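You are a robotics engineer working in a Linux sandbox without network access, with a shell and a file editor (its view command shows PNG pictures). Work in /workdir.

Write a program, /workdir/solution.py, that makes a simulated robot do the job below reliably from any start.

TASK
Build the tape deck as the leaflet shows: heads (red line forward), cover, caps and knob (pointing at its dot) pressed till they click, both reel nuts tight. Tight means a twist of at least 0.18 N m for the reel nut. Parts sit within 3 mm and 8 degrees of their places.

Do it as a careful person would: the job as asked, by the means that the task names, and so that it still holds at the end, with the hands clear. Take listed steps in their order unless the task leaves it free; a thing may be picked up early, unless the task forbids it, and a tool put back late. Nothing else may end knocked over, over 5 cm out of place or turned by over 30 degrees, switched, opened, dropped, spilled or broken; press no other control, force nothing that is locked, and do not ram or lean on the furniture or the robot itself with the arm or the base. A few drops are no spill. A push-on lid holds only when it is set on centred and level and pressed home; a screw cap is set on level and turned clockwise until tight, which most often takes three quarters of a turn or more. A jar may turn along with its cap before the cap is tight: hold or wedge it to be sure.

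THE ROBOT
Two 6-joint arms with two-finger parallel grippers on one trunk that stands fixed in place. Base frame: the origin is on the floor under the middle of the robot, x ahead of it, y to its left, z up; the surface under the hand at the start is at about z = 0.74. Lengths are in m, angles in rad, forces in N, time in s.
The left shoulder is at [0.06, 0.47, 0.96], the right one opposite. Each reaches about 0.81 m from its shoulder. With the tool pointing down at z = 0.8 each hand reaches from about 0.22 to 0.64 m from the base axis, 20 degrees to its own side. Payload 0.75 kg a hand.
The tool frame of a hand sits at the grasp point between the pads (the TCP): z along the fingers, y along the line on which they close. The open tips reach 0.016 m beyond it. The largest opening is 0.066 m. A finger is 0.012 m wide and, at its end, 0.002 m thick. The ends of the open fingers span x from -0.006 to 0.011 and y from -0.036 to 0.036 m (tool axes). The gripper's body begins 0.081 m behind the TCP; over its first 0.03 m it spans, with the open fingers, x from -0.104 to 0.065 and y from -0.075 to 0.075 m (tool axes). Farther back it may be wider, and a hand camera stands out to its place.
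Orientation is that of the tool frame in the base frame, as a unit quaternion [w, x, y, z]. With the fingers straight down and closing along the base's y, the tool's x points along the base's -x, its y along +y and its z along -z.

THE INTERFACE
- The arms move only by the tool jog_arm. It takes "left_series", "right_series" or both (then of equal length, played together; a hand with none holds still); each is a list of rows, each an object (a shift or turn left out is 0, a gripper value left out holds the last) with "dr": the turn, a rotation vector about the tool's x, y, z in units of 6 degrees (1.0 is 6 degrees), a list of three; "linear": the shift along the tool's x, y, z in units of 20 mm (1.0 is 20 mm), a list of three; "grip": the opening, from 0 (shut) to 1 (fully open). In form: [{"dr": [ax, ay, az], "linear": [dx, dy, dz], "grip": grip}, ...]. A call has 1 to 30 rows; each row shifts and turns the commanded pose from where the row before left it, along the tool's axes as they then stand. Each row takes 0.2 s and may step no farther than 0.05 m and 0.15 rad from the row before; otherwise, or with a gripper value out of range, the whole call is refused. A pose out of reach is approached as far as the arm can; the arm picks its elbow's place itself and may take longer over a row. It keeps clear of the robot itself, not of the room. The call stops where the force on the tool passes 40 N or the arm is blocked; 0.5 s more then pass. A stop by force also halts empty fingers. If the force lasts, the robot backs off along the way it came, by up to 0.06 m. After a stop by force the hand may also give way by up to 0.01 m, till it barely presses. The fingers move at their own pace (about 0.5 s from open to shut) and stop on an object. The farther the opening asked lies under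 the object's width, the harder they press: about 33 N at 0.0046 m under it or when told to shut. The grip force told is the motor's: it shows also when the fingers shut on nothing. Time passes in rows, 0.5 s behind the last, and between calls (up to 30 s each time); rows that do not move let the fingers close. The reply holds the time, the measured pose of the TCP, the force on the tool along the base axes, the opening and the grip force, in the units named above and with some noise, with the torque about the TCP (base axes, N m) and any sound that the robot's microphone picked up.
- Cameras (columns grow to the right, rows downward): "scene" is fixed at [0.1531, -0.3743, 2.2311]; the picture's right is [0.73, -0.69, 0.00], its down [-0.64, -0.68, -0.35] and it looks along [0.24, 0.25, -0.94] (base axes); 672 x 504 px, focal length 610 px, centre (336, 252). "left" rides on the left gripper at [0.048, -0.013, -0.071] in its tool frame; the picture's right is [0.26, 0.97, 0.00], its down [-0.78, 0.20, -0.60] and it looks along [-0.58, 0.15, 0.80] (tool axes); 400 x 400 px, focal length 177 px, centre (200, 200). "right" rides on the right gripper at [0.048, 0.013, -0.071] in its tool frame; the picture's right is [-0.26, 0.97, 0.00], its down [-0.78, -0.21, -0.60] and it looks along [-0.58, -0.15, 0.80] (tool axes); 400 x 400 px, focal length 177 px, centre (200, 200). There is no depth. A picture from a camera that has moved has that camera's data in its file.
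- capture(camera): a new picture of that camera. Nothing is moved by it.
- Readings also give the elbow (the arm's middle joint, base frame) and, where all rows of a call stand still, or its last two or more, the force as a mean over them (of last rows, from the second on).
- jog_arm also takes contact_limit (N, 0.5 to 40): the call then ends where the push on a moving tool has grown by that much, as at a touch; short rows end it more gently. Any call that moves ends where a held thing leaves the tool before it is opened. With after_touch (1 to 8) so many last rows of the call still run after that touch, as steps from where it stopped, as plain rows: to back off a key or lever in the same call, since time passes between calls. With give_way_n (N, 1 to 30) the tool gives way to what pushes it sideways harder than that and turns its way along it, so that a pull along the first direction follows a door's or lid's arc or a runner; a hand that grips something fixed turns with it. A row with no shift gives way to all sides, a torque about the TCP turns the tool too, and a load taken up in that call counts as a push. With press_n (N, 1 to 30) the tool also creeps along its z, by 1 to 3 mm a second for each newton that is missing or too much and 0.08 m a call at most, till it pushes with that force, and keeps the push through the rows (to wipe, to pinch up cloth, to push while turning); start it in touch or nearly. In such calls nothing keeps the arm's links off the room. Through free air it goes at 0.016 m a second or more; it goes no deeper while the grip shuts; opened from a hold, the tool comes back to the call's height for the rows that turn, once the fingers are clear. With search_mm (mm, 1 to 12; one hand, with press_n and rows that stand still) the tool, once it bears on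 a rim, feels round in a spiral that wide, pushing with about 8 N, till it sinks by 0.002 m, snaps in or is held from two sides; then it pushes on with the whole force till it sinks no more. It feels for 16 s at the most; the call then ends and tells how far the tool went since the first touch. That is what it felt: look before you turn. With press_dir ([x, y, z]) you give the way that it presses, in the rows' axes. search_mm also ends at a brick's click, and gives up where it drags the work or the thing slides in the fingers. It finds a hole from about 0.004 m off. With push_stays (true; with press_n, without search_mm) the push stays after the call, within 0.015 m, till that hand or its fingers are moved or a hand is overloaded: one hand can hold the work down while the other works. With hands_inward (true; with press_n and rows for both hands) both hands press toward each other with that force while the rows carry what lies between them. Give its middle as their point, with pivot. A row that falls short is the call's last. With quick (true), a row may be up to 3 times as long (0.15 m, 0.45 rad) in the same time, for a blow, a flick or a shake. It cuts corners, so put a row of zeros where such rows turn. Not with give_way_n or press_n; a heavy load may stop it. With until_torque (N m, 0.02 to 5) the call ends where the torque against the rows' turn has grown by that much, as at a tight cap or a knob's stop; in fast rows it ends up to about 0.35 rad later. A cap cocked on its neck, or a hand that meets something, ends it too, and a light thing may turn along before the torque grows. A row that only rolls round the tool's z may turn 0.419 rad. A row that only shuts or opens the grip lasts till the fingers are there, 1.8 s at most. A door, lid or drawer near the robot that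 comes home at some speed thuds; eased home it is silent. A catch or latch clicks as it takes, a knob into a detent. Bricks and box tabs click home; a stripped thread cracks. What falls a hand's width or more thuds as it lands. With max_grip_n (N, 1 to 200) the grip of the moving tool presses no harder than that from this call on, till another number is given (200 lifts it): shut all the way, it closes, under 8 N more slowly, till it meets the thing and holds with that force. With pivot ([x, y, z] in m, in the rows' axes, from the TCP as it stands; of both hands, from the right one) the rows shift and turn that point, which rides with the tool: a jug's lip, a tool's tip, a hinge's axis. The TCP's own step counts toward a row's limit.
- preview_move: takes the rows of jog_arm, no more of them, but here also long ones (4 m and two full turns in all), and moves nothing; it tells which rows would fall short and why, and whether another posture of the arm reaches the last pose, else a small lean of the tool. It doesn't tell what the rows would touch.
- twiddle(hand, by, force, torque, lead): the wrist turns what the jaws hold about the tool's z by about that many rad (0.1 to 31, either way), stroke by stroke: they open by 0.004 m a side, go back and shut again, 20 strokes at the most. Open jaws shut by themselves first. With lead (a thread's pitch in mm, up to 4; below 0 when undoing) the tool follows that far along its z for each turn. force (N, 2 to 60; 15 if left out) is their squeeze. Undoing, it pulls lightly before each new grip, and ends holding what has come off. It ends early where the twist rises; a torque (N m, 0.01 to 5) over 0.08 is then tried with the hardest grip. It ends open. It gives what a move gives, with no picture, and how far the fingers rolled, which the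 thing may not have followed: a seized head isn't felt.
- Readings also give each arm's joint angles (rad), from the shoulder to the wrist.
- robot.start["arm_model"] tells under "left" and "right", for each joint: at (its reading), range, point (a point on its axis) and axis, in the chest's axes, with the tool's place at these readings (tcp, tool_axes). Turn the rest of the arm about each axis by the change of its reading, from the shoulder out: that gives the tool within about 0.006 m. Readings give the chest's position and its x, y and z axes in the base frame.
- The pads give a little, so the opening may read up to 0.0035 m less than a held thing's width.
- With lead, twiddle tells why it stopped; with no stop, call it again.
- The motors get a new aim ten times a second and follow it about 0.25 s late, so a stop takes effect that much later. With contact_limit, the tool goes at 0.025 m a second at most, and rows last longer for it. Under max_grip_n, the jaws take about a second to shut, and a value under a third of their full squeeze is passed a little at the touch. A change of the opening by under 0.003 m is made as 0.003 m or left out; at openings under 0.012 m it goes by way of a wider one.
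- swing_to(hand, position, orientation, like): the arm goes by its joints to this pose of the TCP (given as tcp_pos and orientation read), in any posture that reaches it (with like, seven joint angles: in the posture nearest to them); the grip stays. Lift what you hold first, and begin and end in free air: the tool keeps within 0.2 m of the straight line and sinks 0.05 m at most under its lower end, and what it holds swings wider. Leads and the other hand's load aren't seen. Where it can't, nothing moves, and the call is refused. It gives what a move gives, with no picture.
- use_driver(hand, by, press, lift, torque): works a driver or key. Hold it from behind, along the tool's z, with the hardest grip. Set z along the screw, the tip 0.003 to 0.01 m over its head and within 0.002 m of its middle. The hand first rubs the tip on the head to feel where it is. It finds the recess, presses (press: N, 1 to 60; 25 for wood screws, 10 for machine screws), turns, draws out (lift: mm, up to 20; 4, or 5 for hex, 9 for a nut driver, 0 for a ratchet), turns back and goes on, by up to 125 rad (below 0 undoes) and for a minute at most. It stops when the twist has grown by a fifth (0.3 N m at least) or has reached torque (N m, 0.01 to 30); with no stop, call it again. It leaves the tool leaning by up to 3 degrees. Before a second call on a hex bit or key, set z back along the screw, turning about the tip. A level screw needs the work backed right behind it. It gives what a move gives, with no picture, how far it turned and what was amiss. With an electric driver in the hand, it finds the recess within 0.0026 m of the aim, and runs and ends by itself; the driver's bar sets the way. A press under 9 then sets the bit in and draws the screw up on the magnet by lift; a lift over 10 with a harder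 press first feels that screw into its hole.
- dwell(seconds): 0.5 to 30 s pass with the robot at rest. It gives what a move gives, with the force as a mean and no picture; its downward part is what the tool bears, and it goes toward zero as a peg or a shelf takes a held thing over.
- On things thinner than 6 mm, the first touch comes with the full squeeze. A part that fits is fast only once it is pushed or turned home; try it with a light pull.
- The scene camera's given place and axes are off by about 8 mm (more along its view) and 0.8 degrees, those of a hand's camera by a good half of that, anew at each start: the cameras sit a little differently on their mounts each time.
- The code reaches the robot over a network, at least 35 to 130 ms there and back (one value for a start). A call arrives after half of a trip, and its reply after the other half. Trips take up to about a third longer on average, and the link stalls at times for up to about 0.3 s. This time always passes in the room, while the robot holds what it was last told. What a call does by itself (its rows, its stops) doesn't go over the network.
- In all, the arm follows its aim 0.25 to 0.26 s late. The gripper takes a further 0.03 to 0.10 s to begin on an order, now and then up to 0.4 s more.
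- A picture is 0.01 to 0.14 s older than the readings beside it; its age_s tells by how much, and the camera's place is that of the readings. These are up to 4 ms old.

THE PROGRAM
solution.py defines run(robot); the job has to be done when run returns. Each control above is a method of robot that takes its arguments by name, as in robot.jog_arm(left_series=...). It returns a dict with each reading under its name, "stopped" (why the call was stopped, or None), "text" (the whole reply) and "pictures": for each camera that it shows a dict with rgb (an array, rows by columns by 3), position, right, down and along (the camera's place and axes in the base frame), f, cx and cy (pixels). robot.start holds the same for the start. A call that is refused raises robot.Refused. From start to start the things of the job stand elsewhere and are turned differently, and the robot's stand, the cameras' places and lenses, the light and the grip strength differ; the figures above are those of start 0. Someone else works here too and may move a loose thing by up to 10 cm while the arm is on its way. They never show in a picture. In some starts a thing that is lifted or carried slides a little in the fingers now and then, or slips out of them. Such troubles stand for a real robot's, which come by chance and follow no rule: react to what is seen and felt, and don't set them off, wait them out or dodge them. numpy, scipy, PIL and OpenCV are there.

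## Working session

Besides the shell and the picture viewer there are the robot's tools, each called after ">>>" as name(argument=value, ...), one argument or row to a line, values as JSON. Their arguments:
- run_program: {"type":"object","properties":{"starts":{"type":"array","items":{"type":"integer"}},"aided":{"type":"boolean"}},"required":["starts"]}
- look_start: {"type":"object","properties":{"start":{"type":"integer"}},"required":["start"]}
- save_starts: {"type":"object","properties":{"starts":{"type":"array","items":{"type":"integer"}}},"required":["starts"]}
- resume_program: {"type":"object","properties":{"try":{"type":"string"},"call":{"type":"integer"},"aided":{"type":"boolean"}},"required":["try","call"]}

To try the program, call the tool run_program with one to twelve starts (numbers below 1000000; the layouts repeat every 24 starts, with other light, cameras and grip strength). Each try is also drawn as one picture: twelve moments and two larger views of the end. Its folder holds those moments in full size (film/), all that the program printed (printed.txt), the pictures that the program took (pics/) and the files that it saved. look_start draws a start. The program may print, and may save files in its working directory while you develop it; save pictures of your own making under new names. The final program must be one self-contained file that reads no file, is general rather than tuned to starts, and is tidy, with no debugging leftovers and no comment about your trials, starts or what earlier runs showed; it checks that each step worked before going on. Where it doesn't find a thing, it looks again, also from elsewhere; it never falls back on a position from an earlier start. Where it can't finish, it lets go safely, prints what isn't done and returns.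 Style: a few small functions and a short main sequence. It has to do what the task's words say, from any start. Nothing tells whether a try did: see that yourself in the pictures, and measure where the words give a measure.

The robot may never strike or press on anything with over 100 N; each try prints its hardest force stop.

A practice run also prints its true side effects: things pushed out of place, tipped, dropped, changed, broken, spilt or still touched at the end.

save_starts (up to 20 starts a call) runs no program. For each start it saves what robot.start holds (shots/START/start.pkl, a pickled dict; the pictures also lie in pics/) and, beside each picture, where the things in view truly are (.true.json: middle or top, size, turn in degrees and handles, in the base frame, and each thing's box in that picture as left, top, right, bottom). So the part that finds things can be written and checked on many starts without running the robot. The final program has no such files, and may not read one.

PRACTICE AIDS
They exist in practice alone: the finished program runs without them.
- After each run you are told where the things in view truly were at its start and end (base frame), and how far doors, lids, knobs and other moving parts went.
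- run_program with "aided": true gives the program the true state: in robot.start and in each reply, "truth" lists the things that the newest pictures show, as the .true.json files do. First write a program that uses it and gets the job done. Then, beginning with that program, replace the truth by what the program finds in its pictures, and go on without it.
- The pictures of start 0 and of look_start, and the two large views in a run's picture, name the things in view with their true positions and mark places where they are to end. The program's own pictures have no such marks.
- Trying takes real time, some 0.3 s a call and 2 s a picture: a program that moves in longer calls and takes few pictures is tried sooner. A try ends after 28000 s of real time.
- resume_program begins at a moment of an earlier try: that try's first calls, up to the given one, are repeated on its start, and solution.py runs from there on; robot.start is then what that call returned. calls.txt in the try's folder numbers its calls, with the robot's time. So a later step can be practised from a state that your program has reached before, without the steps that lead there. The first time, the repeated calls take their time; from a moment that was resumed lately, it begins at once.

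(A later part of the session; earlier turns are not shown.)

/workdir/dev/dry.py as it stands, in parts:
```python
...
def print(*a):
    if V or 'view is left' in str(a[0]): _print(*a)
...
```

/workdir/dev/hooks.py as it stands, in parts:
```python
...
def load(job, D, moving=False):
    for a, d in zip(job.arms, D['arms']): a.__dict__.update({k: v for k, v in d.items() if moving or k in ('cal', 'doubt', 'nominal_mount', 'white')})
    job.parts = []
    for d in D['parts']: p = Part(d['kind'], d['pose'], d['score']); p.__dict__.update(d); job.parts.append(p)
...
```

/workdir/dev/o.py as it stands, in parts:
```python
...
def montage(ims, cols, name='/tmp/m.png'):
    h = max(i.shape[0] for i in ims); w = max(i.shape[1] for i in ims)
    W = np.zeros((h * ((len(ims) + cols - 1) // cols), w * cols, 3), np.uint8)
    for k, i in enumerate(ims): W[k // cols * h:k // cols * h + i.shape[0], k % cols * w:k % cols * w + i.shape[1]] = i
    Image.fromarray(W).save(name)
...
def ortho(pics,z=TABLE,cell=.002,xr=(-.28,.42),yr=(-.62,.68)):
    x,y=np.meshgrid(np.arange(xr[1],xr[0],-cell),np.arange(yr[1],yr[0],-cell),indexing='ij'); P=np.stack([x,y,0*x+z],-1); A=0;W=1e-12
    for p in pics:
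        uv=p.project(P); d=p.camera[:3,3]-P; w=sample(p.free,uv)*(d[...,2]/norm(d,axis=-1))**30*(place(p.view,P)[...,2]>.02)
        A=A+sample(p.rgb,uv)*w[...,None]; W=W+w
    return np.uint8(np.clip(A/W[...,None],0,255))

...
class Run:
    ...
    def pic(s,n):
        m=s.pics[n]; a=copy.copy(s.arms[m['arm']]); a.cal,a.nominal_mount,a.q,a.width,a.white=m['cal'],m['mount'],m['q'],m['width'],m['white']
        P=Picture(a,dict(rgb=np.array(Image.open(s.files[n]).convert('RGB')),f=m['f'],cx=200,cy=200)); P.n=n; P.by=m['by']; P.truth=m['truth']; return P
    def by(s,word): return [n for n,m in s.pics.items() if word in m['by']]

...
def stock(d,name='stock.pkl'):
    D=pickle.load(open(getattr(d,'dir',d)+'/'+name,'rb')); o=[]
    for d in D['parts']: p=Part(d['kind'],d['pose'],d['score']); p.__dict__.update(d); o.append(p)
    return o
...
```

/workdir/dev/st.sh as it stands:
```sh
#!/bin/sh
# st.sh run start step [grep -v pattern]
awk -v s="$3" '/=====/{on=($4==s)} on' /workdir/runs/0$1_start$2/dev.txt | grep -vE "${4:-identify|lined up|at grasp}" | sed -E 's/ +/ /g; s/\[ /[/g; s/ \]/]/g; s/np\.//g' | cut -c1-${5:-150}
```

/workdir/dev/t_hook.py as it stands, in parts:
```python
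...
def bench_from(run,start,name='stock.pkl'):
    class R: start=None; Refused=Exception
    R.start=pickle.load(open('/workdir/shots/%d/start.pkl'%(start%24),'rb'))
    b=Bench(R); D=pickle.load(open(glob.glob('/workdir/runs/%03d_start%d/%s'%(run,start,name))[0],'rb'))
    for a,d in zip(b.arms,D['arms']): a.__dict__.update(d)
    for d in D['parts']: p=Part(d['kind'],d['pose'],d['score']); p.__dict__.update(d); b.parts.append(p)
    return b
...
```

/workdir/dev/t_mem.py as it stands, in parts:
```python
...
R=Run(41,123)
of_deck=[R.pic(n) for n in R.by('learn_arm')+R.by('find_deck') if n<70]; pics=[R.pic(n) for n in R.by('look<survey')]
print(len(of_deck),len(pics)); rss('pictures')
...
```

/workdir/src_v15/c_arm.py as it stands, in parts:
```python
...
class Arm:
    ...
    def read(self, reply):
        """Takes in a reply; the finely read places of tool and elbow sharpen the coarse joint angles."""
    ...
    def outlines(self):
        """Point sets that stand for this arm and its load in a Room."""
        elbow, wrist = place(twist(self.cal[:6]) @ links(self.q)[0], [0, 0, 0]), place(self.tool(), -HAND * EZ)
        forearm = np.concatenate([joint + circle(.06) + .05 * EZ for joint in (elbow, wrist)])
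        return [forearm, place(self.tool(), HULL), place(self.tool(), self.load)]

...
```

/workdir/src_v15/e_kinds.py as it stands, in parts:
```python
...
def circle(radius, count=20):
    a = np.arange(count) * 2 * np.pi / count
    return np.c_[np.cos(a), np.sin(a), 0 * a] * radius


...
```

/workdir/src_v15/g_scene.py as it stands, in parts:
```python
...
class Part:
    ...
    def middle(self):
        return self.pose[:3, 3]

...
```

```bash
cd /workdir && (dev/st.sh 48 11 1 'identify|lined up|at grasp|orient' 200 | head -30; dev/st.sh 48 11 0 'identify|lined up|at grasp|orient' 200 | head -30; echo; dev/st.sh 48 23 0 'identify|lined up|at grasp|orient' 200| head -30;  dev/st.sh 48 23 1 'identify|lined up|at grasp|orient' 200| head -30); grep -n "=====" runs/048_start11/dev.txt runs/048_start23/dev.txt; head -30 runs/048_start23/dev.txt | cut -c1-200; cat dev/t_hook.py | head -30
```

```text
 152 304 ===== 1 record head
 164 333 inspected record head [18.29 287.3 -64.5] -> record head [17.97 287.56 -64.5] up [0. -1. 0.] score 1.43
 164 333 drag left tool z [0.43 -0.25 -0.87] x [0.75 -0.43 0.5] at [-9.39 -35.05 -8.] by [7.76 28.98 0.] cost 0.3
 171 357 shoved [10.68 44.3 -4.09] [2.6 -2.8 -1.8]
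 176 368 deck 1.00 [-0.18 -0.07 -0. 0. 0. 0.73]
 186 389 inspected record head [25.73 316.54 -64.5] -> record head [33.56 310.07 -64.5] up [0. -1. 0.] score 1.35
 186 389 move left tool z [0.35 -0.36 -0.87] x [-0.61 0.62 -0.5] way [-0.35 0.36 0.87] cost 6.0
 189 403 hover record head score 1.27 moved [-0.76 -1.22 0.]
 198 416 gripped 20.9 of 22.0 miss in tool [-0.82 0.54 0.13 3.9 2.57 -1.34]
 200 417 gauge 1.01 was 0.87 shift [-0.49 -0.01 0.61] turn [0. 2.23 -0.] w 20.9
 200 417 next False [-115. 150. 18.] up [0. 0. 1.] tool z [-0. -0.87 -0.5] cost 4.3
 202 422 gauge 0.87 was 0.67 shift [-0.52 0.01 0.58] turn [0. 2.14 -0.] w 20.9
 207 430 set down [-0.03 -0.14 0.85]
 218 452 inspected record head [-115. 150. 18.] -> record head [-113.26 149.24 18.] up [0. 0. 1.] score 1.02
 218 452 move right tool z [-0. 0.17 -0.98] x [-0.03 0.98 0.17] way [0. 0. 1.] cost 0.5
 221 465 hover record head score 1.42 moved [0.29 -0.25 0.]
 227 473 gripped 20.9 of 22.0 miss in tool [0.03 0.75 -0.74 -0.54 -1.31 0.96]
 229 474 gauge 0.90 was 0.75 shift [-0.55 -0.01 0.78] turn [-0. -2.08 -0.] w 20.9
 229 474 next True [-68. 12. 17.5] up [0. 0. 1.] tool z [-0. -0.17 -0.98] cost 0.1
 231 480 gauge 0.98 was 0.93 shift [-0.47 0. 0.13] turn [0. -1.16 0.] w 20.9
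 238 507 searched False [1.2 0.89 1.14] sank
 240 511 pressed True [0.73 0.74 -1.14] [-0.1, -0.4, 0.5]
 247 519 examined record head [0.73 0.62 0.42 0. 0. 0.13] score 1.27
 64 96 ===== 0 erase head
 73 130 inspected erase head [26.19 208.75 -64.5] -> erase head [26.4 209.23 -64.5] up [0. -1. 0.] score 1.37
 73 130 drag left tool z [0.3 -0.53 -0.79] x [0.4 -0.69 0.61] at [4.84 0. 10.] by [-30. 0. 0.] cost 0.8
 82 162 dragged [-13.43 3.29 -0.19] [4.3, -1.5, 5.2] [-0.06, -0.01, 0.0]
 83 164 dragged [-41.73 -2.72 -0.03] [5.0, -1.6, 5.0] [-0.01, -0.04, 0.03]
 89 176 deck 1.00 [-0.28 0.25 -0. 0. 0. 0.16]
 100 200 inspected erase head [-15.33 206.51 -64.5] -> erase head [-5.9 202.62 -64.5] up [0. -1. 0.] score 1.28
 100 200 move left tool z [0.47 -0.44 -0.77] x [-0.56 0.52 -0.64] way [-0.47 0.44 0.77] cost 12.3
 102 211 hover erase head score 1.67 moved [1.25 -0.92 0.]
 107 217 gripped 27.0 of 28.0 miss in tool [0.22 -1.84 -0.04 -0.5 1.8 3.99]
 109 219 gauge 1.26 was 1.22 shift [0.25 -0.01 -0.66] turn [0. 1.23 -0.] w 27.0
 109 219 next False [-115. 150. 11.] up [-1. -0. 0.] tool z [0.77 0. -0.64] cost 5.7
 111 224 gauge 1.59 was 1.52 shift [0.09 0.02 -0.] turn [-0. 2.48 -0.] w 27.0
 116 231 set down [0.25 -1.7 0.02]
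 128 255 inspected erase head [-115. 150. 11.] -> erase head [-113.55 148.42 11.] up [-1. -0. 0.] score 1.50
 128 255 move right tool z [0. 0.64 -0.77] x [-0. -0.77 -0.64] way [0. 0. 1.] cost 2.3
 131 265 hover erase head score 2.06 moved [-0.29 -0.21 0.]
 136 271 gripped 18.8 of 20.0 miss in tool [0.5 -0.96 -0.01 5.06 -0.47 2.48]
 138 272 gauge 1.18 was 0.58 shift [-1.99 -0.01 0.05] turn [-0. -0.42 0.] w 18.8
 138 272 next True [-68. 49. 17.5] up [0. 0. 1.] tool z [0.77 -0. -0.64] cost 0.9
 140 277 gauge 1.16 was 0.70 shift [-1.57 0.04 -1.07] turn [-0. 0.38 -0.] w 18.8
 145 295 searched True [0.97 -0.43 1.67] sank
 152 304 examined erase head [-0.71 -0.97 0.99 0. 0. 1.56] score 1.22

 64 102 ===== 0 erase head
 72 136 inspected erase head [15.06 222.52 -64.5] -> erase head [15.2 222.52 -64.5] up [0. -1. 0.] score 0.85
 72 136 drag left tool z [0.07 -0.38 -0.92] x [0.16 -0.91 0.38] at [17.73 -30.71 -8.] by [-15. 25.98 0.] cost 0.6
 80 171 shoved [-25.28 41.29 -2.79] [3.8 -1.9 -1.]
 85 181 deck 1.00 [-0.04 -0.09 0. -0. -0. 0.02]
 96 205 inspected erase head [0.2 248.5 -64.5] -> erase head [-11.93 254.03 -64.5] up [0. -1. 0.] score -0.41
 102 218 seek erase head 3 [14 293 -64] 1.36 [183 424 -47] 0.97 [150 339 -64] 0.75 [58 265 -16] 0.65 [-53 73 18] 0.59 [-67 331 -52] 0.41
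 110 235 inspected erase head [14.13 293.85 -64.5] -> erase head [14.47 294.08 -64.5] up [0. -1. 0.] score 1.32
 118 250 inspected erase head [14.47 294.08 -64.5] -> erase head [13.88 294.07 -64.5] up [0. -1. 0.] score 1.34
 118 250 move left tool z [0.15 0.08 -0.98] x [0.87 0.46 0.17] way [0. 0. 1.] cost 5.0
 121 265 hover erase head score 1.56 moved [-0.16 -0.33 0.]
 129 276 gripped 21.1 of 22.0 miss in tool [-0.85 -1.22 0.34 7.97 -6.28 3.23]
 131 277 gauge 1.08 was 0.66 shift [0.77 -0.05 1.89] turn [-0. 0.15 -0.] w 21.1
 131 277 next False [-115. 90. 10.] up [0. -1. 0.] tool z [0.17 -0.03 -0.98] cost 4.9
 133 280 gauge 1.23 was 0.59 shift [0.57 -0.06 2.17] turn [-0. -0.61 -0.] w 21.1
 137 286 set down [0.07 0.36 0.76]
 149 308 inspected erase head [-115. 90. 10.] -> erase head [-113.4 89.93 10.] up [0. -1. 0.] score 1.35
 149 308 move right tool z [0.76 -0.11 -0.64] x [0.64 -0.09 0.77] way [0. 0. 1.] cost 2.3
 151 312 hover erase head score 1.32 moved [-0.51 0.48 0.]
 158 322 gripped 20.7 of 22.0 miss in tool [-0.61 0.65 0.74 -1.55 -0.42 0.64]
 160 323 gauge 1.13 was 0.87 shift [-0.2 0.02 1.47] turn [0. 2.25 0.] w 20.7
 160 323 next True [-68. 49. 17.5] up [0. 0. 1.] tool z [0. 0.64 -0.77] cost 1.1
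 162 327 gauge 0.87 was 0.71 shift [-0.46 0.02 1.37] turn [-0. 3.1 -0.] w 20.7
 169 348 searched True [0.32 0.17 1.84] sank
 176 357 examined erase head [-0.18 -0.19 0.89 0. 0. 0.06] score 1.09
 176 357 ===== 1 record head
 186 379 inspected record head [33.43 376.5 -64.5] -> record head [33.83 375.89 -64.5] up [0. -1. 0.] score 1.19
 186 379 drag left tool z [0.12 0.04 -0.99] x [0.93 0.34 0.13] at [25.92 0. -8.] by [-30. 0. 0.] cost 0.1
 194 414 shoved [-35.06 0.15 0.53] [4. -0.7 -1.8]
 199 424 deck 1.00 [0.05 0.46 -0. 0. 0. -0.06]
 209 444 inspected record head [3.83 375.89 -64.5] -> record head [3.67 374.26 -64.5] up [0. -1. 0.] score 1.25
 209 444 move left tool z [0.21 -0.61 -0.77] x [-0.24 0.73 -0.64] way [0. 0. 1.] cost 5.1
 211 456 hover record head score 1.42 moved [0.52 0.04 0.]
 218 465 gripped 20.7 of 22.0 miss in tool [0.11 1.1 0.08 -0.73 0.72 3.01]
 220 467 gauge 0.90 was 0.56 shift [-1.06 -0.03 0.1] turn [-0. 2.18 0.] w 20.7
 220 467 next False [-115. 100. 18.] up [0. 0. 1.] tool z [0.75 -0.13 -0.64] cost 4.0
 222 472 gauge 1.07 was 0.77 shift [-1.22 -0.01 0.26] turn [-0. 1.27 -0.] w 20.7
 230 484 set down [-0.04 -0.3 1.17]
 241 501 inspected record head [-115. 100. 18.] -> record head [-114.96 100.1 18.] up [0. 0. 1.] score 1.26
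 241 501 move right tool z [0.34 -0.06 -0.94] x [0.92 -0.18 0.34] way [0. 0. 1.] cost 0.7
 245 517 hover record head score 1.68 moved [0.37 0.63 0.]
 250 524 gripped 20.7 of 22.0 miss in tool [0.62 1.17 0.55 -6.08 3.54 0.8]
 252 525 gauge 0.73 was 0.62 shift [0.35 0.02 -0.12] turn [0. 2.69 0.] w 20.7
 252 525 next True [-68. 12. 17.5] up [0. 0. 1.] tool z [0. 0.34 -0.94] cost 0.2
 255 534 gauge 0.83 was 0.68 shift [0.51 -0.01 0.26] turn [0. 2.72 0.] w 20.7
 262 554 searched False [1.03 0.29 4.17] sank
 264 558 pressed True [0.06 0.21 -2.01] [0.4, 0.9, -1.7]
 271 572 examined record head [0.47 0.58 1.05 0. 0. -1.77] score 1.34
runs/048_start11/dev.txt:1:  64    96 ===== 0 erase head
runs/048_start11/dev.txt:35: 152   304 ===== 1 record head
runs/048_start11/dev.txt:69: 247   519 ===== 2 play head
runs/048_start11/dev.txt:286: 665  1131 ===== 3 cover
runs/048_start11/dev.txt:339:1237  2234 ===== 4 knob
runs/048_start11/dev.txt:471:1544  2856 ===== 5 spacer
runs/048_start11/dev.txt:492:1598  2975 ===== 8 guide roller
runs/048_start23/dev.txt:1:  64   102 ===== 0 erase head
runs/048_start23/dev.txt:41: 176   357 ===== 1 record head
runs/048_start23/dev.txt:75: 271   572 ===== 2 play head
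runs/048_start23/dev.txt:287: 361   775 ===== 3 cover
runs/048_start23/dev.txt:309: 421   926 ===== 4 knob
runs/048_start23/dev.txt:370: 548  1235 ===== 5 spacer
runs/048_start23/dev.txt:389: 606  1380 ===== 8 guide roller
  64   102 ===== 0 erase head
  72   136 orient erase head 0 0.03 0.03
  72   136 identify erase head 0.85 [('knob', 0.26), ('record head', 0.38), ('play head', 0.49)]
  72   136 inspected erase head [ 15.06 222.52 -64.5 ] -> erase head [ 15.2  222.52 -64.5 ] up [ 0. -1.  0.] score 0.85
  72   136 drag left tool z [ 0.07 -0.38 -0.92] x [ 0.16 -0.91  0.38] at [ 17.73 -30.71  -8.  ] by [-15.    25.98   0.  ] cost 0.6
  80   171 shoved [-25.28  41.29  -2.79] [ 3.8 -1.9 -1. ]
  85   181 deck 1.00 [-0.04 -0.09  0.   -0.   -0.    0.02]
  96   205 orient erase head 2 0.00 0.00
  96   205 identify erase head -0.41 []
  96   205 inspected erase head [  0.2 248.5 -64.5] -> erase head [-11.93 254.03 -64.5 ] up [ 0. -1.  0.] score -0.41
 102   218 seek erase head 3 [ 14 293 -64] 1.36 [183 424 -47] 0.97 [150 339 -64] 0.75 [ 58 265 -16] 0.65 [-53  73  18] 0.59 [-67 331 -52] 0.41
 110   235 orient erase head 0 0.13 0.13
 110   235 identify erase head 1.32 [('knob', 0.48), ('record head', 0.6), ('play head', 0.82)]
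 110   235 inspected erase head [ 14.13 293.85 -64.5 ] -> erase head [ 14.47 294.08 -64.5 ] up [ 0. -1.  0.] score 1.32
 118   250 orient erase head 0 0.11 0.11
 118   250 identify erase head 1.34 [('knob', 0.49), ('record head', 0.61), ('play head', 0.84)]
 118   250 inspected erase head [ 14.47 294.08 -64.5 ] -> erase head [ 13.88 294.07 -64.5 ] up [ 0. -1.  0.] score 1.34
 118   250 move left tool z [ 0.15  0.08 -0.98] x [0.87 0.46 0.17] way [0. 0. 1.] cost 5.0
 121   265 hover erase head score 1.56 moved [-0.16 -0.33  0.  ]
 128   275 at grasp, miss in tool [-1.36 -1.63 -0.48  7.46 -7.13  3.81]
 129   276 gripped 21.1 of 22.0 miss in tool [-0.85 -1.22  0.34  7.97 -6.28  3.23]
 131   277 gauge 1.08 was 0.66 shift [ 0.77 -0.05  1.89] turn [-0.    0.15 -0.  ]  w 21.1
 131   277 next False [-115.   90.   10.] up [ 0. -1.  0.] tool z [ 0.17 -0.03 -0.98] cost 4.9
 133   280 gauge 1.23 was 0.59 shift [ 0.57 -0.06  2.17] turn [-0.   -0.61 -0.  ]  w 21.1
 136   285 lined up True [0.53 0.11 3.62]
 137   286 set down [0.07 0.36 0.76]
 149   308 orient erase head 0 0.12 0.12
 149   308 identify erase head 1.35 [('knob', 0.46), ('record head', 0.73), ('play head', 0.53)]
 149   308 inspected erase head [-115.   90.   10.] -> erase head [-113.4    89.93   10.  ] up [ 0. -1.  0.] score 1.35
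 149   308 move right tool z [ 0.76 -0.11 -0.64] x [ 0.64 -0.09  0.77] way [0. 0. 1.] cost 2.3
exec(open('/workdir/dev/o.py').read())
import time
def bench_from(run,start,name='stock.pkl'):
    class R: start=None; Refused=Exception
    R.start=pickle.load(open('/workdir/shots/%d/start.pkl'%(start%24),'rb'))
    b=Bench(R); D=pickle.load(open(glob.glob('/workdir/runs/%03d_start%d/%s'%(run,start,name))[0],'rb'))
    for a,d in zip(b.arms,D['arms']): a.__dict__.update(d)
    for d in D['parts']: p=Part(d['kind'],d['pose'],d['score']); p.__dict__.update(d); b.parts.append(p)
    return b
CASES=[(46,16,'erase head',(144,232),None),(46,16,'erase head',(97,225),2),(46,16,'erase head',(39,191),2),(42,134,'record head',(175,313),None),(44,155,'guide roller',(161,-239),None),(42,143,'guide roller',(172,-196),None),(42,140,'guide roller',(134,-211),None),(46,136,'erase head',(196,175),'m')]
for run,start,kind,xy,way in CASES:
    b=bench_from(run,start); xy=np.array(xy)*MM
    p=min([p for p in b.parts if p.kind==kind],key=lambda p:norm(p.middle[:2]-xy))
    if way==2: p.pose=shift(*xy,TABLE)@turn(EZ,1.1)@rests(kind)[2]
    else: p.pose[:2,3]=xy
    step=next(s for s in STEPS if s.kind==kind); t=time.time()
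    plan=Plan(b.arms,p,step,b.room(p)); m=plan.first_move(); t1=time.time()
    try:
        move,off=best_drag(plan,b.room(),0)
        print(start,kind,xy*1e3,'grasp %.1f'%m.cost,move.arm.name,'z',move.tool()[:3,2].round(2),'at',((move.pose[:3,3]-p.middle)*1e3).round(),'by',(off*1e3).round(),'runup %.0f'%(1e3*run_up(p,move,unit(off))),'cost %.1f'%move.cost,'t %.0f %.0f'%(t1-t,time.time()-t1),flush=True)
    except Trouble as e: print(start,kind,xy*1e3,e)
    try: ms=drag_touches(plan,b.room())
    except Trouble: continue
    offsets = circle(1, 24)[:, None] * np.arange(1, 16)[:, None] * .01
    hooks=[m for m in ms if m.pose[2,3]<p.middle[2]]; by={}
    for m in hooks:
        c=np.maximum.accumulate(drag_costs(plan,m,offsets),1)[:,2]; s=tuple(((m.pose[:2,3]-p.middle[:2])*1e3).round().astype(int).tolist())
        by[s]=min(by.get(s,(np.inf,np.inf)),(round(float(c.min()),1),round(float(m.cost),1)))
    print('   hooks',len(hooks),by)
```

```bash
cd /workdir && cat dev/o.py && cat src/g_scene.py && python3 - <<'E'
exec(open('/workdir/dev/t_hook.py').read().split('CASES=')[0])
import json
for s in (11,23):
    b=bench_from(48,s)
    print(s)
    for p in b.parts: print('  ',p.kind,(p.middle*1e3).round(),round(p.score,2))
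    T=json.load(open(glob.glob('/workdir/shots/%d/**/*scene.true.json'%s,recursive=True)[0]))
    print(T if isinstance(T,dict) and 0 else [(t.get('name'),t.get('middle') or t.get('top')) for t in (T if isinstance(T,list) else T['things'])])
E
```

```text
import os,glob,json,pickle,time,sys,copy
from PIL import Image
for _f in sorted(glob.glob('/workdir/src/*.py')): exec(compile(open(_f).read(),_f,'exec'))
np.set_printoptions(precision=3, suppress=True, linewidth=220)
def say(*a): print(*a)
class FakeRobot:
    def __init__(s,n): s.start=pickle.load(open(f'/workdir/shots/{n%24}/start.pkl','rb'))
def loadrun(run,start=None,own=False):
    d=glob.glob(f'/workdir/runs/{run:03d}_start{"*" if start is None else start}')[0] if isinstance(run,int) else run
    D=pickle.load(open(d+'/dump.pkl','rb')); n=int(d.split('start')[-1].split('_')[0]); arms={}
    for k,v in D['arms'].items():
        a=arms[k]=Arm(FakeRobot(n),k,[]); a.cal,a.doubt,a.nominal_mount=v['cal'],v['doubt'],v['nominal_mount']
    pics=[]
    for i,p in enumerate(D['pics']):
        a=arms[p['arm']]; a.q,a.width=p['q'],p['width']; c=a.cal
        if own: a.cal=p['cal']
        P=Picture(a,dict(rgb=p['rgb'],f=p['f'],cx=200,cy=200)); P.tag=p['tag']; P.index=i; P.cal0=p['cal']; pics.append(P); a.cal=c
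    return arms,pics,D
def truth(n): return json.load(open(glob.glob(f'/workdir/shots/{n%24}/pics/*scene*.true.json')[0]))['things']
def montage(ims, cols, name='/tmp/m.png'):
    h = max(i.shape[0] for i in ims); w = max(i.shape[1] for i in ims)
    W = np.zeros((h * ((len(ims) + cols - 1) // cols), w * cols, 3), np.uint8)
    for k, i in enumerate(ims): W[k // cols * h:k // cols * h + i.shape[0], k % cols * w:k % cols * w + i.shape[1]] = i
    Image.fromarray(W).save(name)
def overlay(p,pts=(),k=1,text='',centre=None,rad=None,size=200,gamma=1):
    if centre is None: A=np.array([[k,0,(k-1)/2],[0,k,(k-1)/2.]]); n=int(400*k)
    else:
        Y=place(p.view,np.array(centre)); u=p.pixels(Y); k=size/2/(rad/norm(Y)*p.focal*(norm(Y)/Y[2])**1.5); n=size; A=np.array([[k,0,n/2-k*u[0]],[0,k,n/2-k*u[1]]])
    im=cv2.warpAffine(255*(p.rgb/255)**gamma,A,(n,n),flags=cv2.INTER_CUBIC).clip(0,255).astype(np.uint8)
    for X,c in zip(pts,[(255,0,255),(0,255,255),(0,255,0),(255,255,0)]*20):
        X=np.asarray(X)
        if not len(X): continue
        uv=X if X.shape[-1]==2 else p.project(X)
        for u in np.clip(uv@A[:,:2].T+A[:,2],-99,3000): cv2.circle(im,np.int32(u*16),11,c,-1,cv2.LINE_AA,4)
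    cv2.putText(im,str(text),(3,13),0,.45,(255,255,0),1); return im

_loadrun=loadrun
def loadrun(run,start=None,own=False):
    arms,pics,D=_loadrun(run,start,own)
    for p,d in zip(pics,D['pics']): p.truth=d.get('truth')
    for a in arms.values(): a.white=D['arms'][a.name].get('white') if D['arms'][a.name].get('white') is not None else plate_colour([p for p in pics if p.arm is a][:8]) if any(p.arm is a for p in pics) else None
    return arms,pics,D

NAME={'roller spacer':'spacer','roller cap':'cap','head cover':'cover'}
def seen_edges(shape,M,p):
    E=shape.edges; eye=place(inv(M),p.camera[:3,3]); f=lambda n:((eye-E[:,:3])*n).sum(1)>0
    a,b=f(E[:,6:9]),f(E[:,9:12]); return place(M,E[(a^b)|(a&b&(E[:,12]>0)),:3])
def marks(shape,M,p):
    o=[np.zeros((0,3))]; eye=place(inv(M),p.camera[:3,3])
    for k,S in shape.spots.items():
        if k in('red','steel') and k!=shape.paint: o.append(place(M,S[(S[:,6]>0)&(((eye-S[:,:3])*S[:,3:6]).sum(1)>0),:3]))
    if 'green' in shape.spots and shape.paint!='green': o.append(place(M,[[0,0,-.018]]))
    return np.concatenate(o)
def show(shape,M,p,text='',size=160,gamma=.8):
    return overlay(p,[seen_edges(shape,M,p),marks(shape,M,p)],text=text,centre=M[:3,3],rad=shape.size.max()*.6+.012,size=size,gamma=gamma)

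def ortho(pics,z=TABLE,cell=.002,xr=(-.28,.42),yr=(-.62,.68)):
    x,y=np.meshgrid(np.arange(xr[1],xr[0],-cell),np.arange(yr[1],yr[0],-cell),indexing='ij'); P=np.stack([x,y,0*x+z],-1); A=0;W=1e-12
    for p in pics:
        uv=p.project(P); d=p.camera[:3,3]-P; w=sample(p.free,uv)*(d[...,2]/norm(d,axis=-1))**30*(place(p.view,P)[...,2]>.02)
        A=A+sample(p.rgb,uv)*w[...,None]; W=W+w
    return np.uint8(np.clip(A/W[...,None],0,255))

def runfolder(run,start): return glob.glob(f'/workdir/runs/{run:03d}_start{start}*')[0]
def metas(run,start):
    f=open(runfolder(run,start)+'/meta.pkl','rb'); o=[]
    while True:
        try: o.append(pickle.load(f))
        except Exception: return o
class Run:
    def __init__(s,run,start):
        s.dir=runfolder(run,start); s.meta=metas(run,start); s.pics={m['n']:m for m in s.meta if m.get('pic')}; s.files=dict(zip(s.pics,sorted(glob.glob(s.dir+'/pics/*.png'),key=lambda f:int(os.path.basename(f).split('_')[0]))[-len(s.pics):])); s.robot=FakeRobot(start); s.arms={k:Arm(s.robot,k,[]) for k in('left','right')}
    def pic(s,n):
        m=s.pics[n]; a=copy.copy(s.arms[m['arm']]); a.cal,a.nominal_mount,a.q,a.width,a.white=m['cal'],m['mount'],m['q'],m['width'],m['white']
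        P=Picture(a,dict(rgb=np.array(Image.open(s.files[n]).convert('RGB')),f=m['f'],cx=200,cy=200)); P.n=n; P.by=m['by']; P.truth=m['truth']; return P
    def by(s,word): return [n for n,m in s.pics.items() if word in m['by']]

def note(**k): pass
def stock(d,name='stock.pkl'):
    D=pickle.load(open(getattr(d,'dir',d)+'/'+name,'rb')); o=[]
    for d in D['parts']: p=Part(d['kind'],d['pose'],d['score']); p.__dict__.update(d); o.append(p)
    return o
def bench_of(start,names=('inspected.pkl','stock.pkl')):
    for name in names:
        fs=sorted(glob.glob(f'/workdir/runs/*_start{start}/{name}'))
        if fs: break
    b=Bench(FakeRobot(start)); D=pickle.load(open(fs[-1],'rb'))
    for a,d in zip(b.arms,D['arms']): a.__dict__.update({k:v for k,v in d.items() if k in('cal','doubt','nominal_mount','white')})
    b.parts=stock(os.path.dirname(fs[-1]),name); return b


# ---------------------------------------------------------------- the things on the table

COUNTS = {'spacer': 3, 'cap': 3, 'guide roller': 2, 'reel table': 2, 'reel nut': 2}
TRAYS, REELS = ('left tray', 'right tray'), ('full reel', 'empty reel')
FIXTURES, LARGE = TRAYS + ('leaflet', 'stand', 'spindle'), REELS + ('cover', 'reel table')
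SMALL = tuple(kind for kind in SHAPES if kind not in FIXTURES + LARGE)
PEGS = {'left tray': [(-29, 72), (-29, 27), (-29, -17)], 'right tray': [(30, 80), (30, 28), (30, -26)]}
TRAY, STAND = TABLE + 12 * MM, TABLE + 36 * MM
YAWS = turn(EZ, np.arange(36) * 10 * DEG)
LIKELY, SURE = .45, .5      # agreement of a part with pictures from afar and from close by
UNSEEN = [block((-300, 300), (-700, 700), 0)] + [block((200 + 25 * i, 600), (-330, 330), -25 + 45 * i) for i in range(6)]


def over_deck(points, margin=0.):
    return (abs(points[..., :2]) < PLATE + margin).all(-1)


class Part:
    def __init__(self, kind, pose, score=1.):
        self.kind, self.shape, self.pose, self.score = kind, SHAPES[kind], pose, score
        self.checked = self.fitted = False

    @property
    def middle(self):
        return self.pose[:3, 3]

    def top(self):
        return place(self.pose, self.shape.hull)[:, 2].max()

    def merit(self):
        """Of two parts seen in one place, the one that explains more."""
        return (self.score - .2) * self.shape.scale ** .5

    def outlines(self):
        """Point sets that stand for the part in a Room."""
        if self.kind == 'leaflet':
            return [place(self.pose, box_points((x, x + 50), (-220, 220), (0, 10), 1000)) for x in range(-160, 140, 50)]
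        if self.kind in TRAYS:
            return [place(self.pose, P) for P in [self.shape.hull] + [disc(*peg, 3, 12) for peg in PEGS[self.kind]]]
        if self.on_stand():
            return self.stand().outlines()
        return [place(self.pose, P) for P in np.split(self.shape.hull, [8] if self.kind.endswith('head') else [])]

    def on_stand(self):
        return self.kind in REELS and STAND < self.middle[2] < STAND + .012

    def stand(self):
        return Part('stand', shift(*self.middle[:2], (TABLE + STAND) / 2))

    def covers(self, points, margin=0.):
        """Whether points lie within the part's outline."""
        local = abs(place(inv(self.pose), points))
        if self.shape.is_round:
            local[..., 0], local[..., 1] = norm(local[..., :2], axis=-1), 0
        return (local < self.shape.size / 2 + margin).all(-1)

    def overlaps(self, other):
        return ((self.kind in FIXTURES) == (other.kind in FIXTURES)
                and (self.covers(other.middle, 3 * MM) or other.covers(self.middle, 3 * MM)))


def missing(parts, kinds=LARGE + SMALL):
    return [kind for kind in kinds if sum(p.kind == kind for p in parts) < COUNTS.get(kind, 1)]


def room_of(parts, more=(), edge=TABLE_EDGE):
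    roofs = [(p.middle.tolist(), 64 * MM, 6.5 * MM) for p in parts if p.on_stand()]
    return Room(DECK + [points for p in parts for points in p.outlines()] + list(more), roofs, edge)


def lying(shape, R):
    """The shape turned by R, with its lowest point at height zero."""
    return shift(z=-place(R, shape.hull)[:, 2].min()) @ R


def rests(kind):
    """The ways in which a kind of thing lies on a level surface."""
    shape, upright, flipped, side = SHAPES[kind], np.eye(4), turn(EX, np.pi), turn(EX, np.pi / 2)
    if kind == 'leaflet':
        return [lying(shape, turn(EY, -60 * DEG))]
    if kind in FIXTURES + REELS + ('cover',):
        return [lying(shape, upright)]
    if kind.endswith('head'):
        return [shift(z=10 * MM)] + [lying(shape, R) for R in (upright, flipped, *(side @ YAWS[::9]))]
    if kind == 'knob':
        return [lying(shape, R) for R in (upright, flipped, *(side @ YAWS[::9]))]
    return [lying(shape, R) for R in ((upright, flipped, side) if kind in ONE_WAY_UP else (upright, side))]


def leanings(kind):
    """Ways in which a small round part may lean on something."""
    tilts = (20, 35, 55) if kind in SMALL and SHAPES[kind].is_round else ()
    return [lying(SHAPES[kind], turn(EX, tilt * DEG)) for tilt in tilts]


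def all_ways(kind):
    return rests(kind) + leanings(kind)


def floors(kind, spot, parts):
    """Heights of what a thing at that spot may lie on."""
    if kind in FIXTURES:
        return [TABLE]
    lowest = [0.] if over_deck(spot, .005) else [STAND, TABLE] if kind in REELS else [TABLE]
    return lowest + [p.top() for p in parts if p.kind in TRAYS + LARGE and p.covers(np.r_[spot[:2], p.middle[2]], .015)]


def possible(spot, parts):
    """Whether a thing can lie there: not off the table, within the deck or under the leaflet."""
    leaflets = [(spot - p.middle, p.pose[:3, 1]) for p in parts if p.kind == 'leaflet']
    return not (spot[0] < TABLE_EDGE + .005 or (spot[2] < 0 and over_deck(spot, [0, .01]))
                or any(abs(offset @ along) < .235 and abs(offset @ np.cross(along, EZ)) < .09 for offset, along in leaflets))


def resting_starts(kind, spot, parts, ways):
    """For each of some ways to lie at a spot, poses to start a search from; only a tray has holes for plugs."""
    yaws = YAWS[np.arange(-2, 3)] if kind in FIXTURES else YAWS
    return [shift(*spot[:2], z) @ yaws @ way for z in floors(kind, spot, parts) for way in ways
            if abs(z - TRAY) < MM or place(way, SHAPES[kind].hull)[:, 2].min() > -MM]


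def sight(picture, points, parts):
    """How well a picture shows the points: from nearby, from above, and not behind fingers, deck, reels or leaflet."""
    ray = picture.camera[:3, 3] - points

    def at_height(z):
        return points + ray * (z - points[..., 2:]) / ray[..., 2:]
    hidden = over_deck(at_height(0), .004) & (points[..., 2] < 0)
    for reel in (p for p in parts if p.on_stand()):
        hidden |= reel.covers(at_height(reel.middle[2])) & (points[..., 2] < STAND)
    for leaflet in (p for p in parts if p.kind == 'leaflet'):
        (_, aside, ahead), way = np.moveaxis(place(inv(leaflet.pose), points), -1, 0), ray @ leaflet.pose[:3, :3]
        hidden |= (ahead < .03) & (abs(aside + (.03 - ahead) * way[..., 1] / np.maximum(way[..., 2], .01)) < .25)
    steep = np.maximum(ray[..., 2], 0) / norm(ray, axis=-1)
    return sample(picture.free, picture.project(points)) * ~hidden * steep ** 4 / (ray * ray).sum(-1)


def best_views(pictures, point, parts, count=4):
    worth = np.array([sight(p, point[None], parts)[0] for p in pictures])
    return [pictures[i] for i in np.argsort(-worth)[:count] if worth[i] > .08 * worth.max()]


class Overview:
    """Pictures laid together over the table, to tell where a paint shows."""
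    CELL = 3 * MM

    def __init__(self, pictures, parts, deck_too):
        self.pictures, self.parts, self.looks = pictures, parts, {}
        x, y = np.meshgrid(np.arange(-.27, .4, self.CELL), np.arange(-.7, .76, self.CELL), indexing='ij')
        self.points = np.stack([x, y, 0 * x], -1)
        deck = over_deck(self.points, .004)
        self.points[..., 2] = np.where(deck, 0, TABLE)
        self.grounds = [~deck & (x > TABLE_EDGE + .005)] + [deck] * deck_too

    def evidence(self, paint, height):
        if height not in self.looks:
            points = self.points + height * EZ
            self.looks[height] = [(np.float32(p.project(points)), np.float32(sight(p, points, self.parts))) for p in self.pictures]
        shown = sum(sample(layer(p, paint, 2), uv) * worth for p, (uv, worth) in zip(self.pictures, self.looks[height]))
        return shown / (1000 * sum(worth for _, worth in self.looks[height]) + 500)

    def patches(self, paint, size, heights, count):
        """The spots where a patch of that paint and size stands out most from the table or from the deck."""
        size, maps = size / self.CELL, [self.evidence(paint, h) for h in heights]
        for ground in self.grounds:
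            contrasts = [abs(m - np.median(m[ground])) * ground for m in maps]
            blobs = np.max([cv2.GaussianBlur(c, (0, 0), .3 * size) - cv2.GaussianBlur(c, (0, 0), .6 * size) for c in contrasts], 0)
            peaks = np.argwhere((blobs == cv2.dilate(blobs, np.ones((int(size * .6) * 2 + 1,) * 2))) & (blobs > .04))
            yield from (self.points[i] + heights[0] * EZ for i in sorted(map(tuple, peaks), key=lambda i: -blobs[i])[:count])

    def candidates(self, kind):
        shape = SHAPES[kind]
        if kind not in SMALL:
            return self.patches(shape.paint, shape.scale, (.048, .015) if kind in REELS else (.024,), 5)
        spots = []
        for paint in {'black': ('black', 'steel', 'brass'), 'steel': ('steel', 'black')}.get(shape.paint, [shape.paint]):
            for new in self.patches(paint, .02, (.012, .024), 14 if paint == shape.paint else 10):
                if all(norm(new - old) > .01 for old in spots):
                    spots.append(new)
        return spots

    def sightings(self, kind, ways):
        """Likely places of a kind of thing that lies in one of these ways, as parts, the best first."""
        for picture in self.pictures:
            picture.forget_paints()
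        spots = [s for s in self.candidates(kind) if not any(p.covers(s) for p in self.parts if p.kind not in FIXTURES)]
        found, distinct = [guess(kind, best_views(self.pictures, s, self.parts), s, self.parts, ways) for s in spots], []
        for part in sorted(filter(None, found), key=lambda part: -part.score):
            if possible(part.middle, self.parts) and not any(part.overlaps(p) for p in self.parts + distinct):
                distinct.append(part)
        return distinct


def guess(kind, pictures, spot, parts, ways):
    """A part of that kind near the spot, if the pictures allow for one."""
    if pictures:
        starts, doubt = np.concatenate(resting_starts(kind, spot, parts, ways)), .002 + .1 * SHAPES[kind].scale
        pose, score = search(SHAPES[kind], pictures[:2], starts, [doubt, doubt, 0, 0, 0, .1], max(400, 4 * len(starts)), 4)
        if score > .5 * LIKELY:
            starts[:, :2, 3] = pose[:2, 3]
            return Part(kind, *search(SHAPES[kind], pictures, starts, [doubt / 2, doubt / 2, 0, 0, 0, .1], 900))


def find_leaflet(pictures):
    views = best_views(pictures, np.array([.3, 0, 0]), [])
    starts = shift(.37, 0, TABLE) @ rests('leaflet')[0]
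    return Part('leaflet', *search(SHAPES['leaflet'], views, starts[None], [.04, .07, 0, 0, 0, .25], 3000, 14))


def take_stock(pictures, parts):
    """Adds to the parts the things that the pictures show, the plainest kinds first."""
    for kinds, ways in ((TRAYS, rests), (LARGE, rests), (('reel nut', 'cap'), rests), (SMALL, rests), (SMALL, all_ways)):
        overview = Overview(pictures, parts, False)
        found = [new for kind in missing(parts, kinds) for new in overview.sightings(kind, ways(kind))]
        for new in sorted(found, key=Part.merit, reverse=True):
            if new.score > LIKELY and missing(parts, [new.kind]) and not any(new.overlaps(p) for p in parts):
                parts.append(new)


def tilt(pose, other):
    """Angle between the ways up of two poses, as seen from the part."""
    return angle_between(pose[2, :3], other[2, :3])


def locate(kind, pictures, spot, parts):
    """A part near a spot: lying in one of its ways, or leaning if that fits clearly better."""
    def fits(ways, parts):
        found = [search(shape, pictures, starts, [4 * MM, 4 * MM, 0, 0, 0, .1], 700, 7) for starts in resting_starts(kind, spot, parts, ways)]
        return [pose for pose, _ in sorted(found, key=lambda f: -f[1])]
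    shape = SHAPES[kind]
    poses = fits(rests(kind), parts)
    level = max((Part(kind, *search(shape, pictures, pose[None], [MM, MM, 0, 0, 0, .05], 300)) for pose in poses[:3]), key=Part.merit)
    starts = np.array(poses[:4])
    starts[:, :3, 3] = level.middle
    leaning = max((Part(kind, *search(shape, pictures, np.array(s), [2 * MM, 2 * MM, 2 * MM, a, a, a], 1800, 12))
                   for s, a in ((starts, .4), (fits(leanings(kind), [])[:2], .1)) if len(s)), key=Part.merit)
    ground = room_of(parts).above(leaning.middle + circle(shape.size.max() / 2 + 2 * MM), 0)
    gain = .06 if np.ptp(ground) > 2 * MM else .2
    part = leaning if leaning.score > level.score + gain and tilt(leaning.pose, level.pose) > 9 * DEG else level
    part.pose = orient(kind, part.pose, pictures)
    return part


def identify(kind, pictures, spot, parts):
    """The part at a spot: of the expected kind, unless another kind explains the pictures clearly better."""
    part = locate(kind, pictures, spot, parts)
    others = missing([p for p in parts if p.fitted], SMALL) if kind in SMALL else []
    ways = rests if part.score > .9 else all_ways
    rivals = [guess(other, pictures, spot, parts, ways(other)) for other in others if other != kind]
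    say('identify', kind, '%.2f' % part.score, [(r.kind, round(float(r.score), 2)) for r in rivals if r and r.overlaps(part)])
    rivals = [r for r in rivals if r and r.overlaps(part) and r.score > SURE and r.merit() > 1.15 * part.merit()]
    return locate(max(rivals, key=Part.merit).kind, pictures, spot, parts) if rivals else part
11
   leaflet [340.  93.  54.] 0.33
   right tray [ -49. -329.  -68.] 1.01
   left tray [-75. 305. -68.] 0.85
   full reel [102. 280. -32.] 1.33
   empty reel [  94. -286.  -32.] 1.09
   cover [-26. 553. -57.] 1.32
   reel table [103. 535. -66.] 1.36
   reel table [ 133. -507.  -66.] 1.22
   reel nut [ -85. -483.  -66.] 1.46
   reel nut [-163. -418.  -66.] 1.4
   cap [-187. -149.  -68.] 1.26
   cap [-162. -292.  -68.] 1.24
   cap [ -99. -286.  -56.] 1.2
   guide roller [ 161. -239.  -67.] 1.42
   guide roller [ 168. -363.  -67.] 1.4
   record head [ 18. 287. -64.] 1.51
   erase head [ 26. 209. -64.] 1.23
   spacer [ 44. 388. -69.] 1.33
   spacer [-55. 473. -69.] 1.21
   spacer [-198.  179.  -69.] 1.14
   play head [ 369. -127.  -64.] 0.92
   knob [-85. 184. -66.] 0.81
   pinch roller [  15. -407.  -67.] 0.68
[('reel table', None), ('full reel', None), ('reel table', None), ('empty reel', None), ('roller spacer', None), ('guide roller', None), ('roller spacer', None), ('guide roller', None), ('roller spacer', None), ('pinch roller', None), ('reel nut', None), ('reel nut', None), ('roller cap', None), ('roller cap', None), ('roller cap', None), ('erase head', None)]
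23
   leaflet [ 331. -101.   54.] 0.27
   right tray [ -76. -315.  -68.] 1.05
   left tray [-97. 331. -68.] 1.07
   cover [-136.  546.  -57.] 1.74
   full reel [105. 290. -32.] 1.21
   empty reel [  90. -285.  -32.] 1.0
   reel table [200. 459. -66.] 1.46
   reel table [  50. -404.  -66.] 1.25
   cap [-172. -195.  -68.] 1.43
   reel nut [-104. -435.  -60.] 1.09
   reel nut [ -30. -466.  -66.] 1.01
   cap [-159. -314.  -68.] 1.17
   cap [ -61. -369.  -56.] 1.07
   pinch roller [-184. -371.  -67.] 1.55
   guide roller [ 133. -211.  -67.] 1.34
   erase head [ 15. 223. -64.] 1.16
   record head [ 33. 376. -64.] 1.15
   spacer [-189.  -47.  -69.] 1.22
   spacer [ 39. 426. -69.] 1.11
   spacer [-168.   59.  -69.] 1.06
   knob [-143.  210.  -62.] 0.86
   play head [350. 119. -64.] 0.9
   guide roller [  -3. -272.  -61.] 0.54
[('reel table', None), ('full reel', None), ('reel table', None), ('empty reel', None), ('roller spacer', None), ('guide roller', None), ('guide roller', None), ('roller spacer', None), ('pinch roller', None), ('reel nut', None), ('reel nut', None), ('roller cap', None), ('roller cap', None), ('roller cap', None), ('erase head', None), ('record head', None)]
```

```bash
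cd /workdir && python3 - <<'E'
exec(open('/workdir/dev/o.py').read())
ims=[]
for s in (11,23):
    R=Run(48,s); ns=R.by('look<survey'); pics=[R.pic(n) for n in ns]
    parts=stock(R)
    o=ortho(pics,cell=.002,xr=(-.28,.5))
    for p in parts:
        u=int((.68-p.middle[1])/.002),int((.5-p.middle[0])/.002)
        cv2.circle(o,u,9,(255,0,255),1); cv2.putText(o,p.kind[:6],(u[0]+8,u[1]),0,.35,(255,255,0),1)
        if p.kind=='leaflet':
            print(p.pose)
            for X in p.outlines():
                for x in X: cv2.circle(o,(int((.68-x[1])/.002),int((.5-x[0])/.002)),2,(0,255,0),-1)
    ims.append(o)
ims=[cv2.resize(i,None,fx=1.5,fy=1.5) for i in ims]
montage(ims,1)
E
```

```text
[[ 0.476  0.309 -0.824  0.34 ]
 [-0.154  0.951  0.267  0.093]
 [ 0.866  0.     0.5    0.054]
 [ 0.     0.     0.     1.   ]]
[[ 0.472 -0.329 -0.818  0.331]
 [ 0.164  0.944 -0.285 -0.101]
 [ 0.866  0.     0.5    0.054]
 [ 0.     0.     0.     1.   ]]
```

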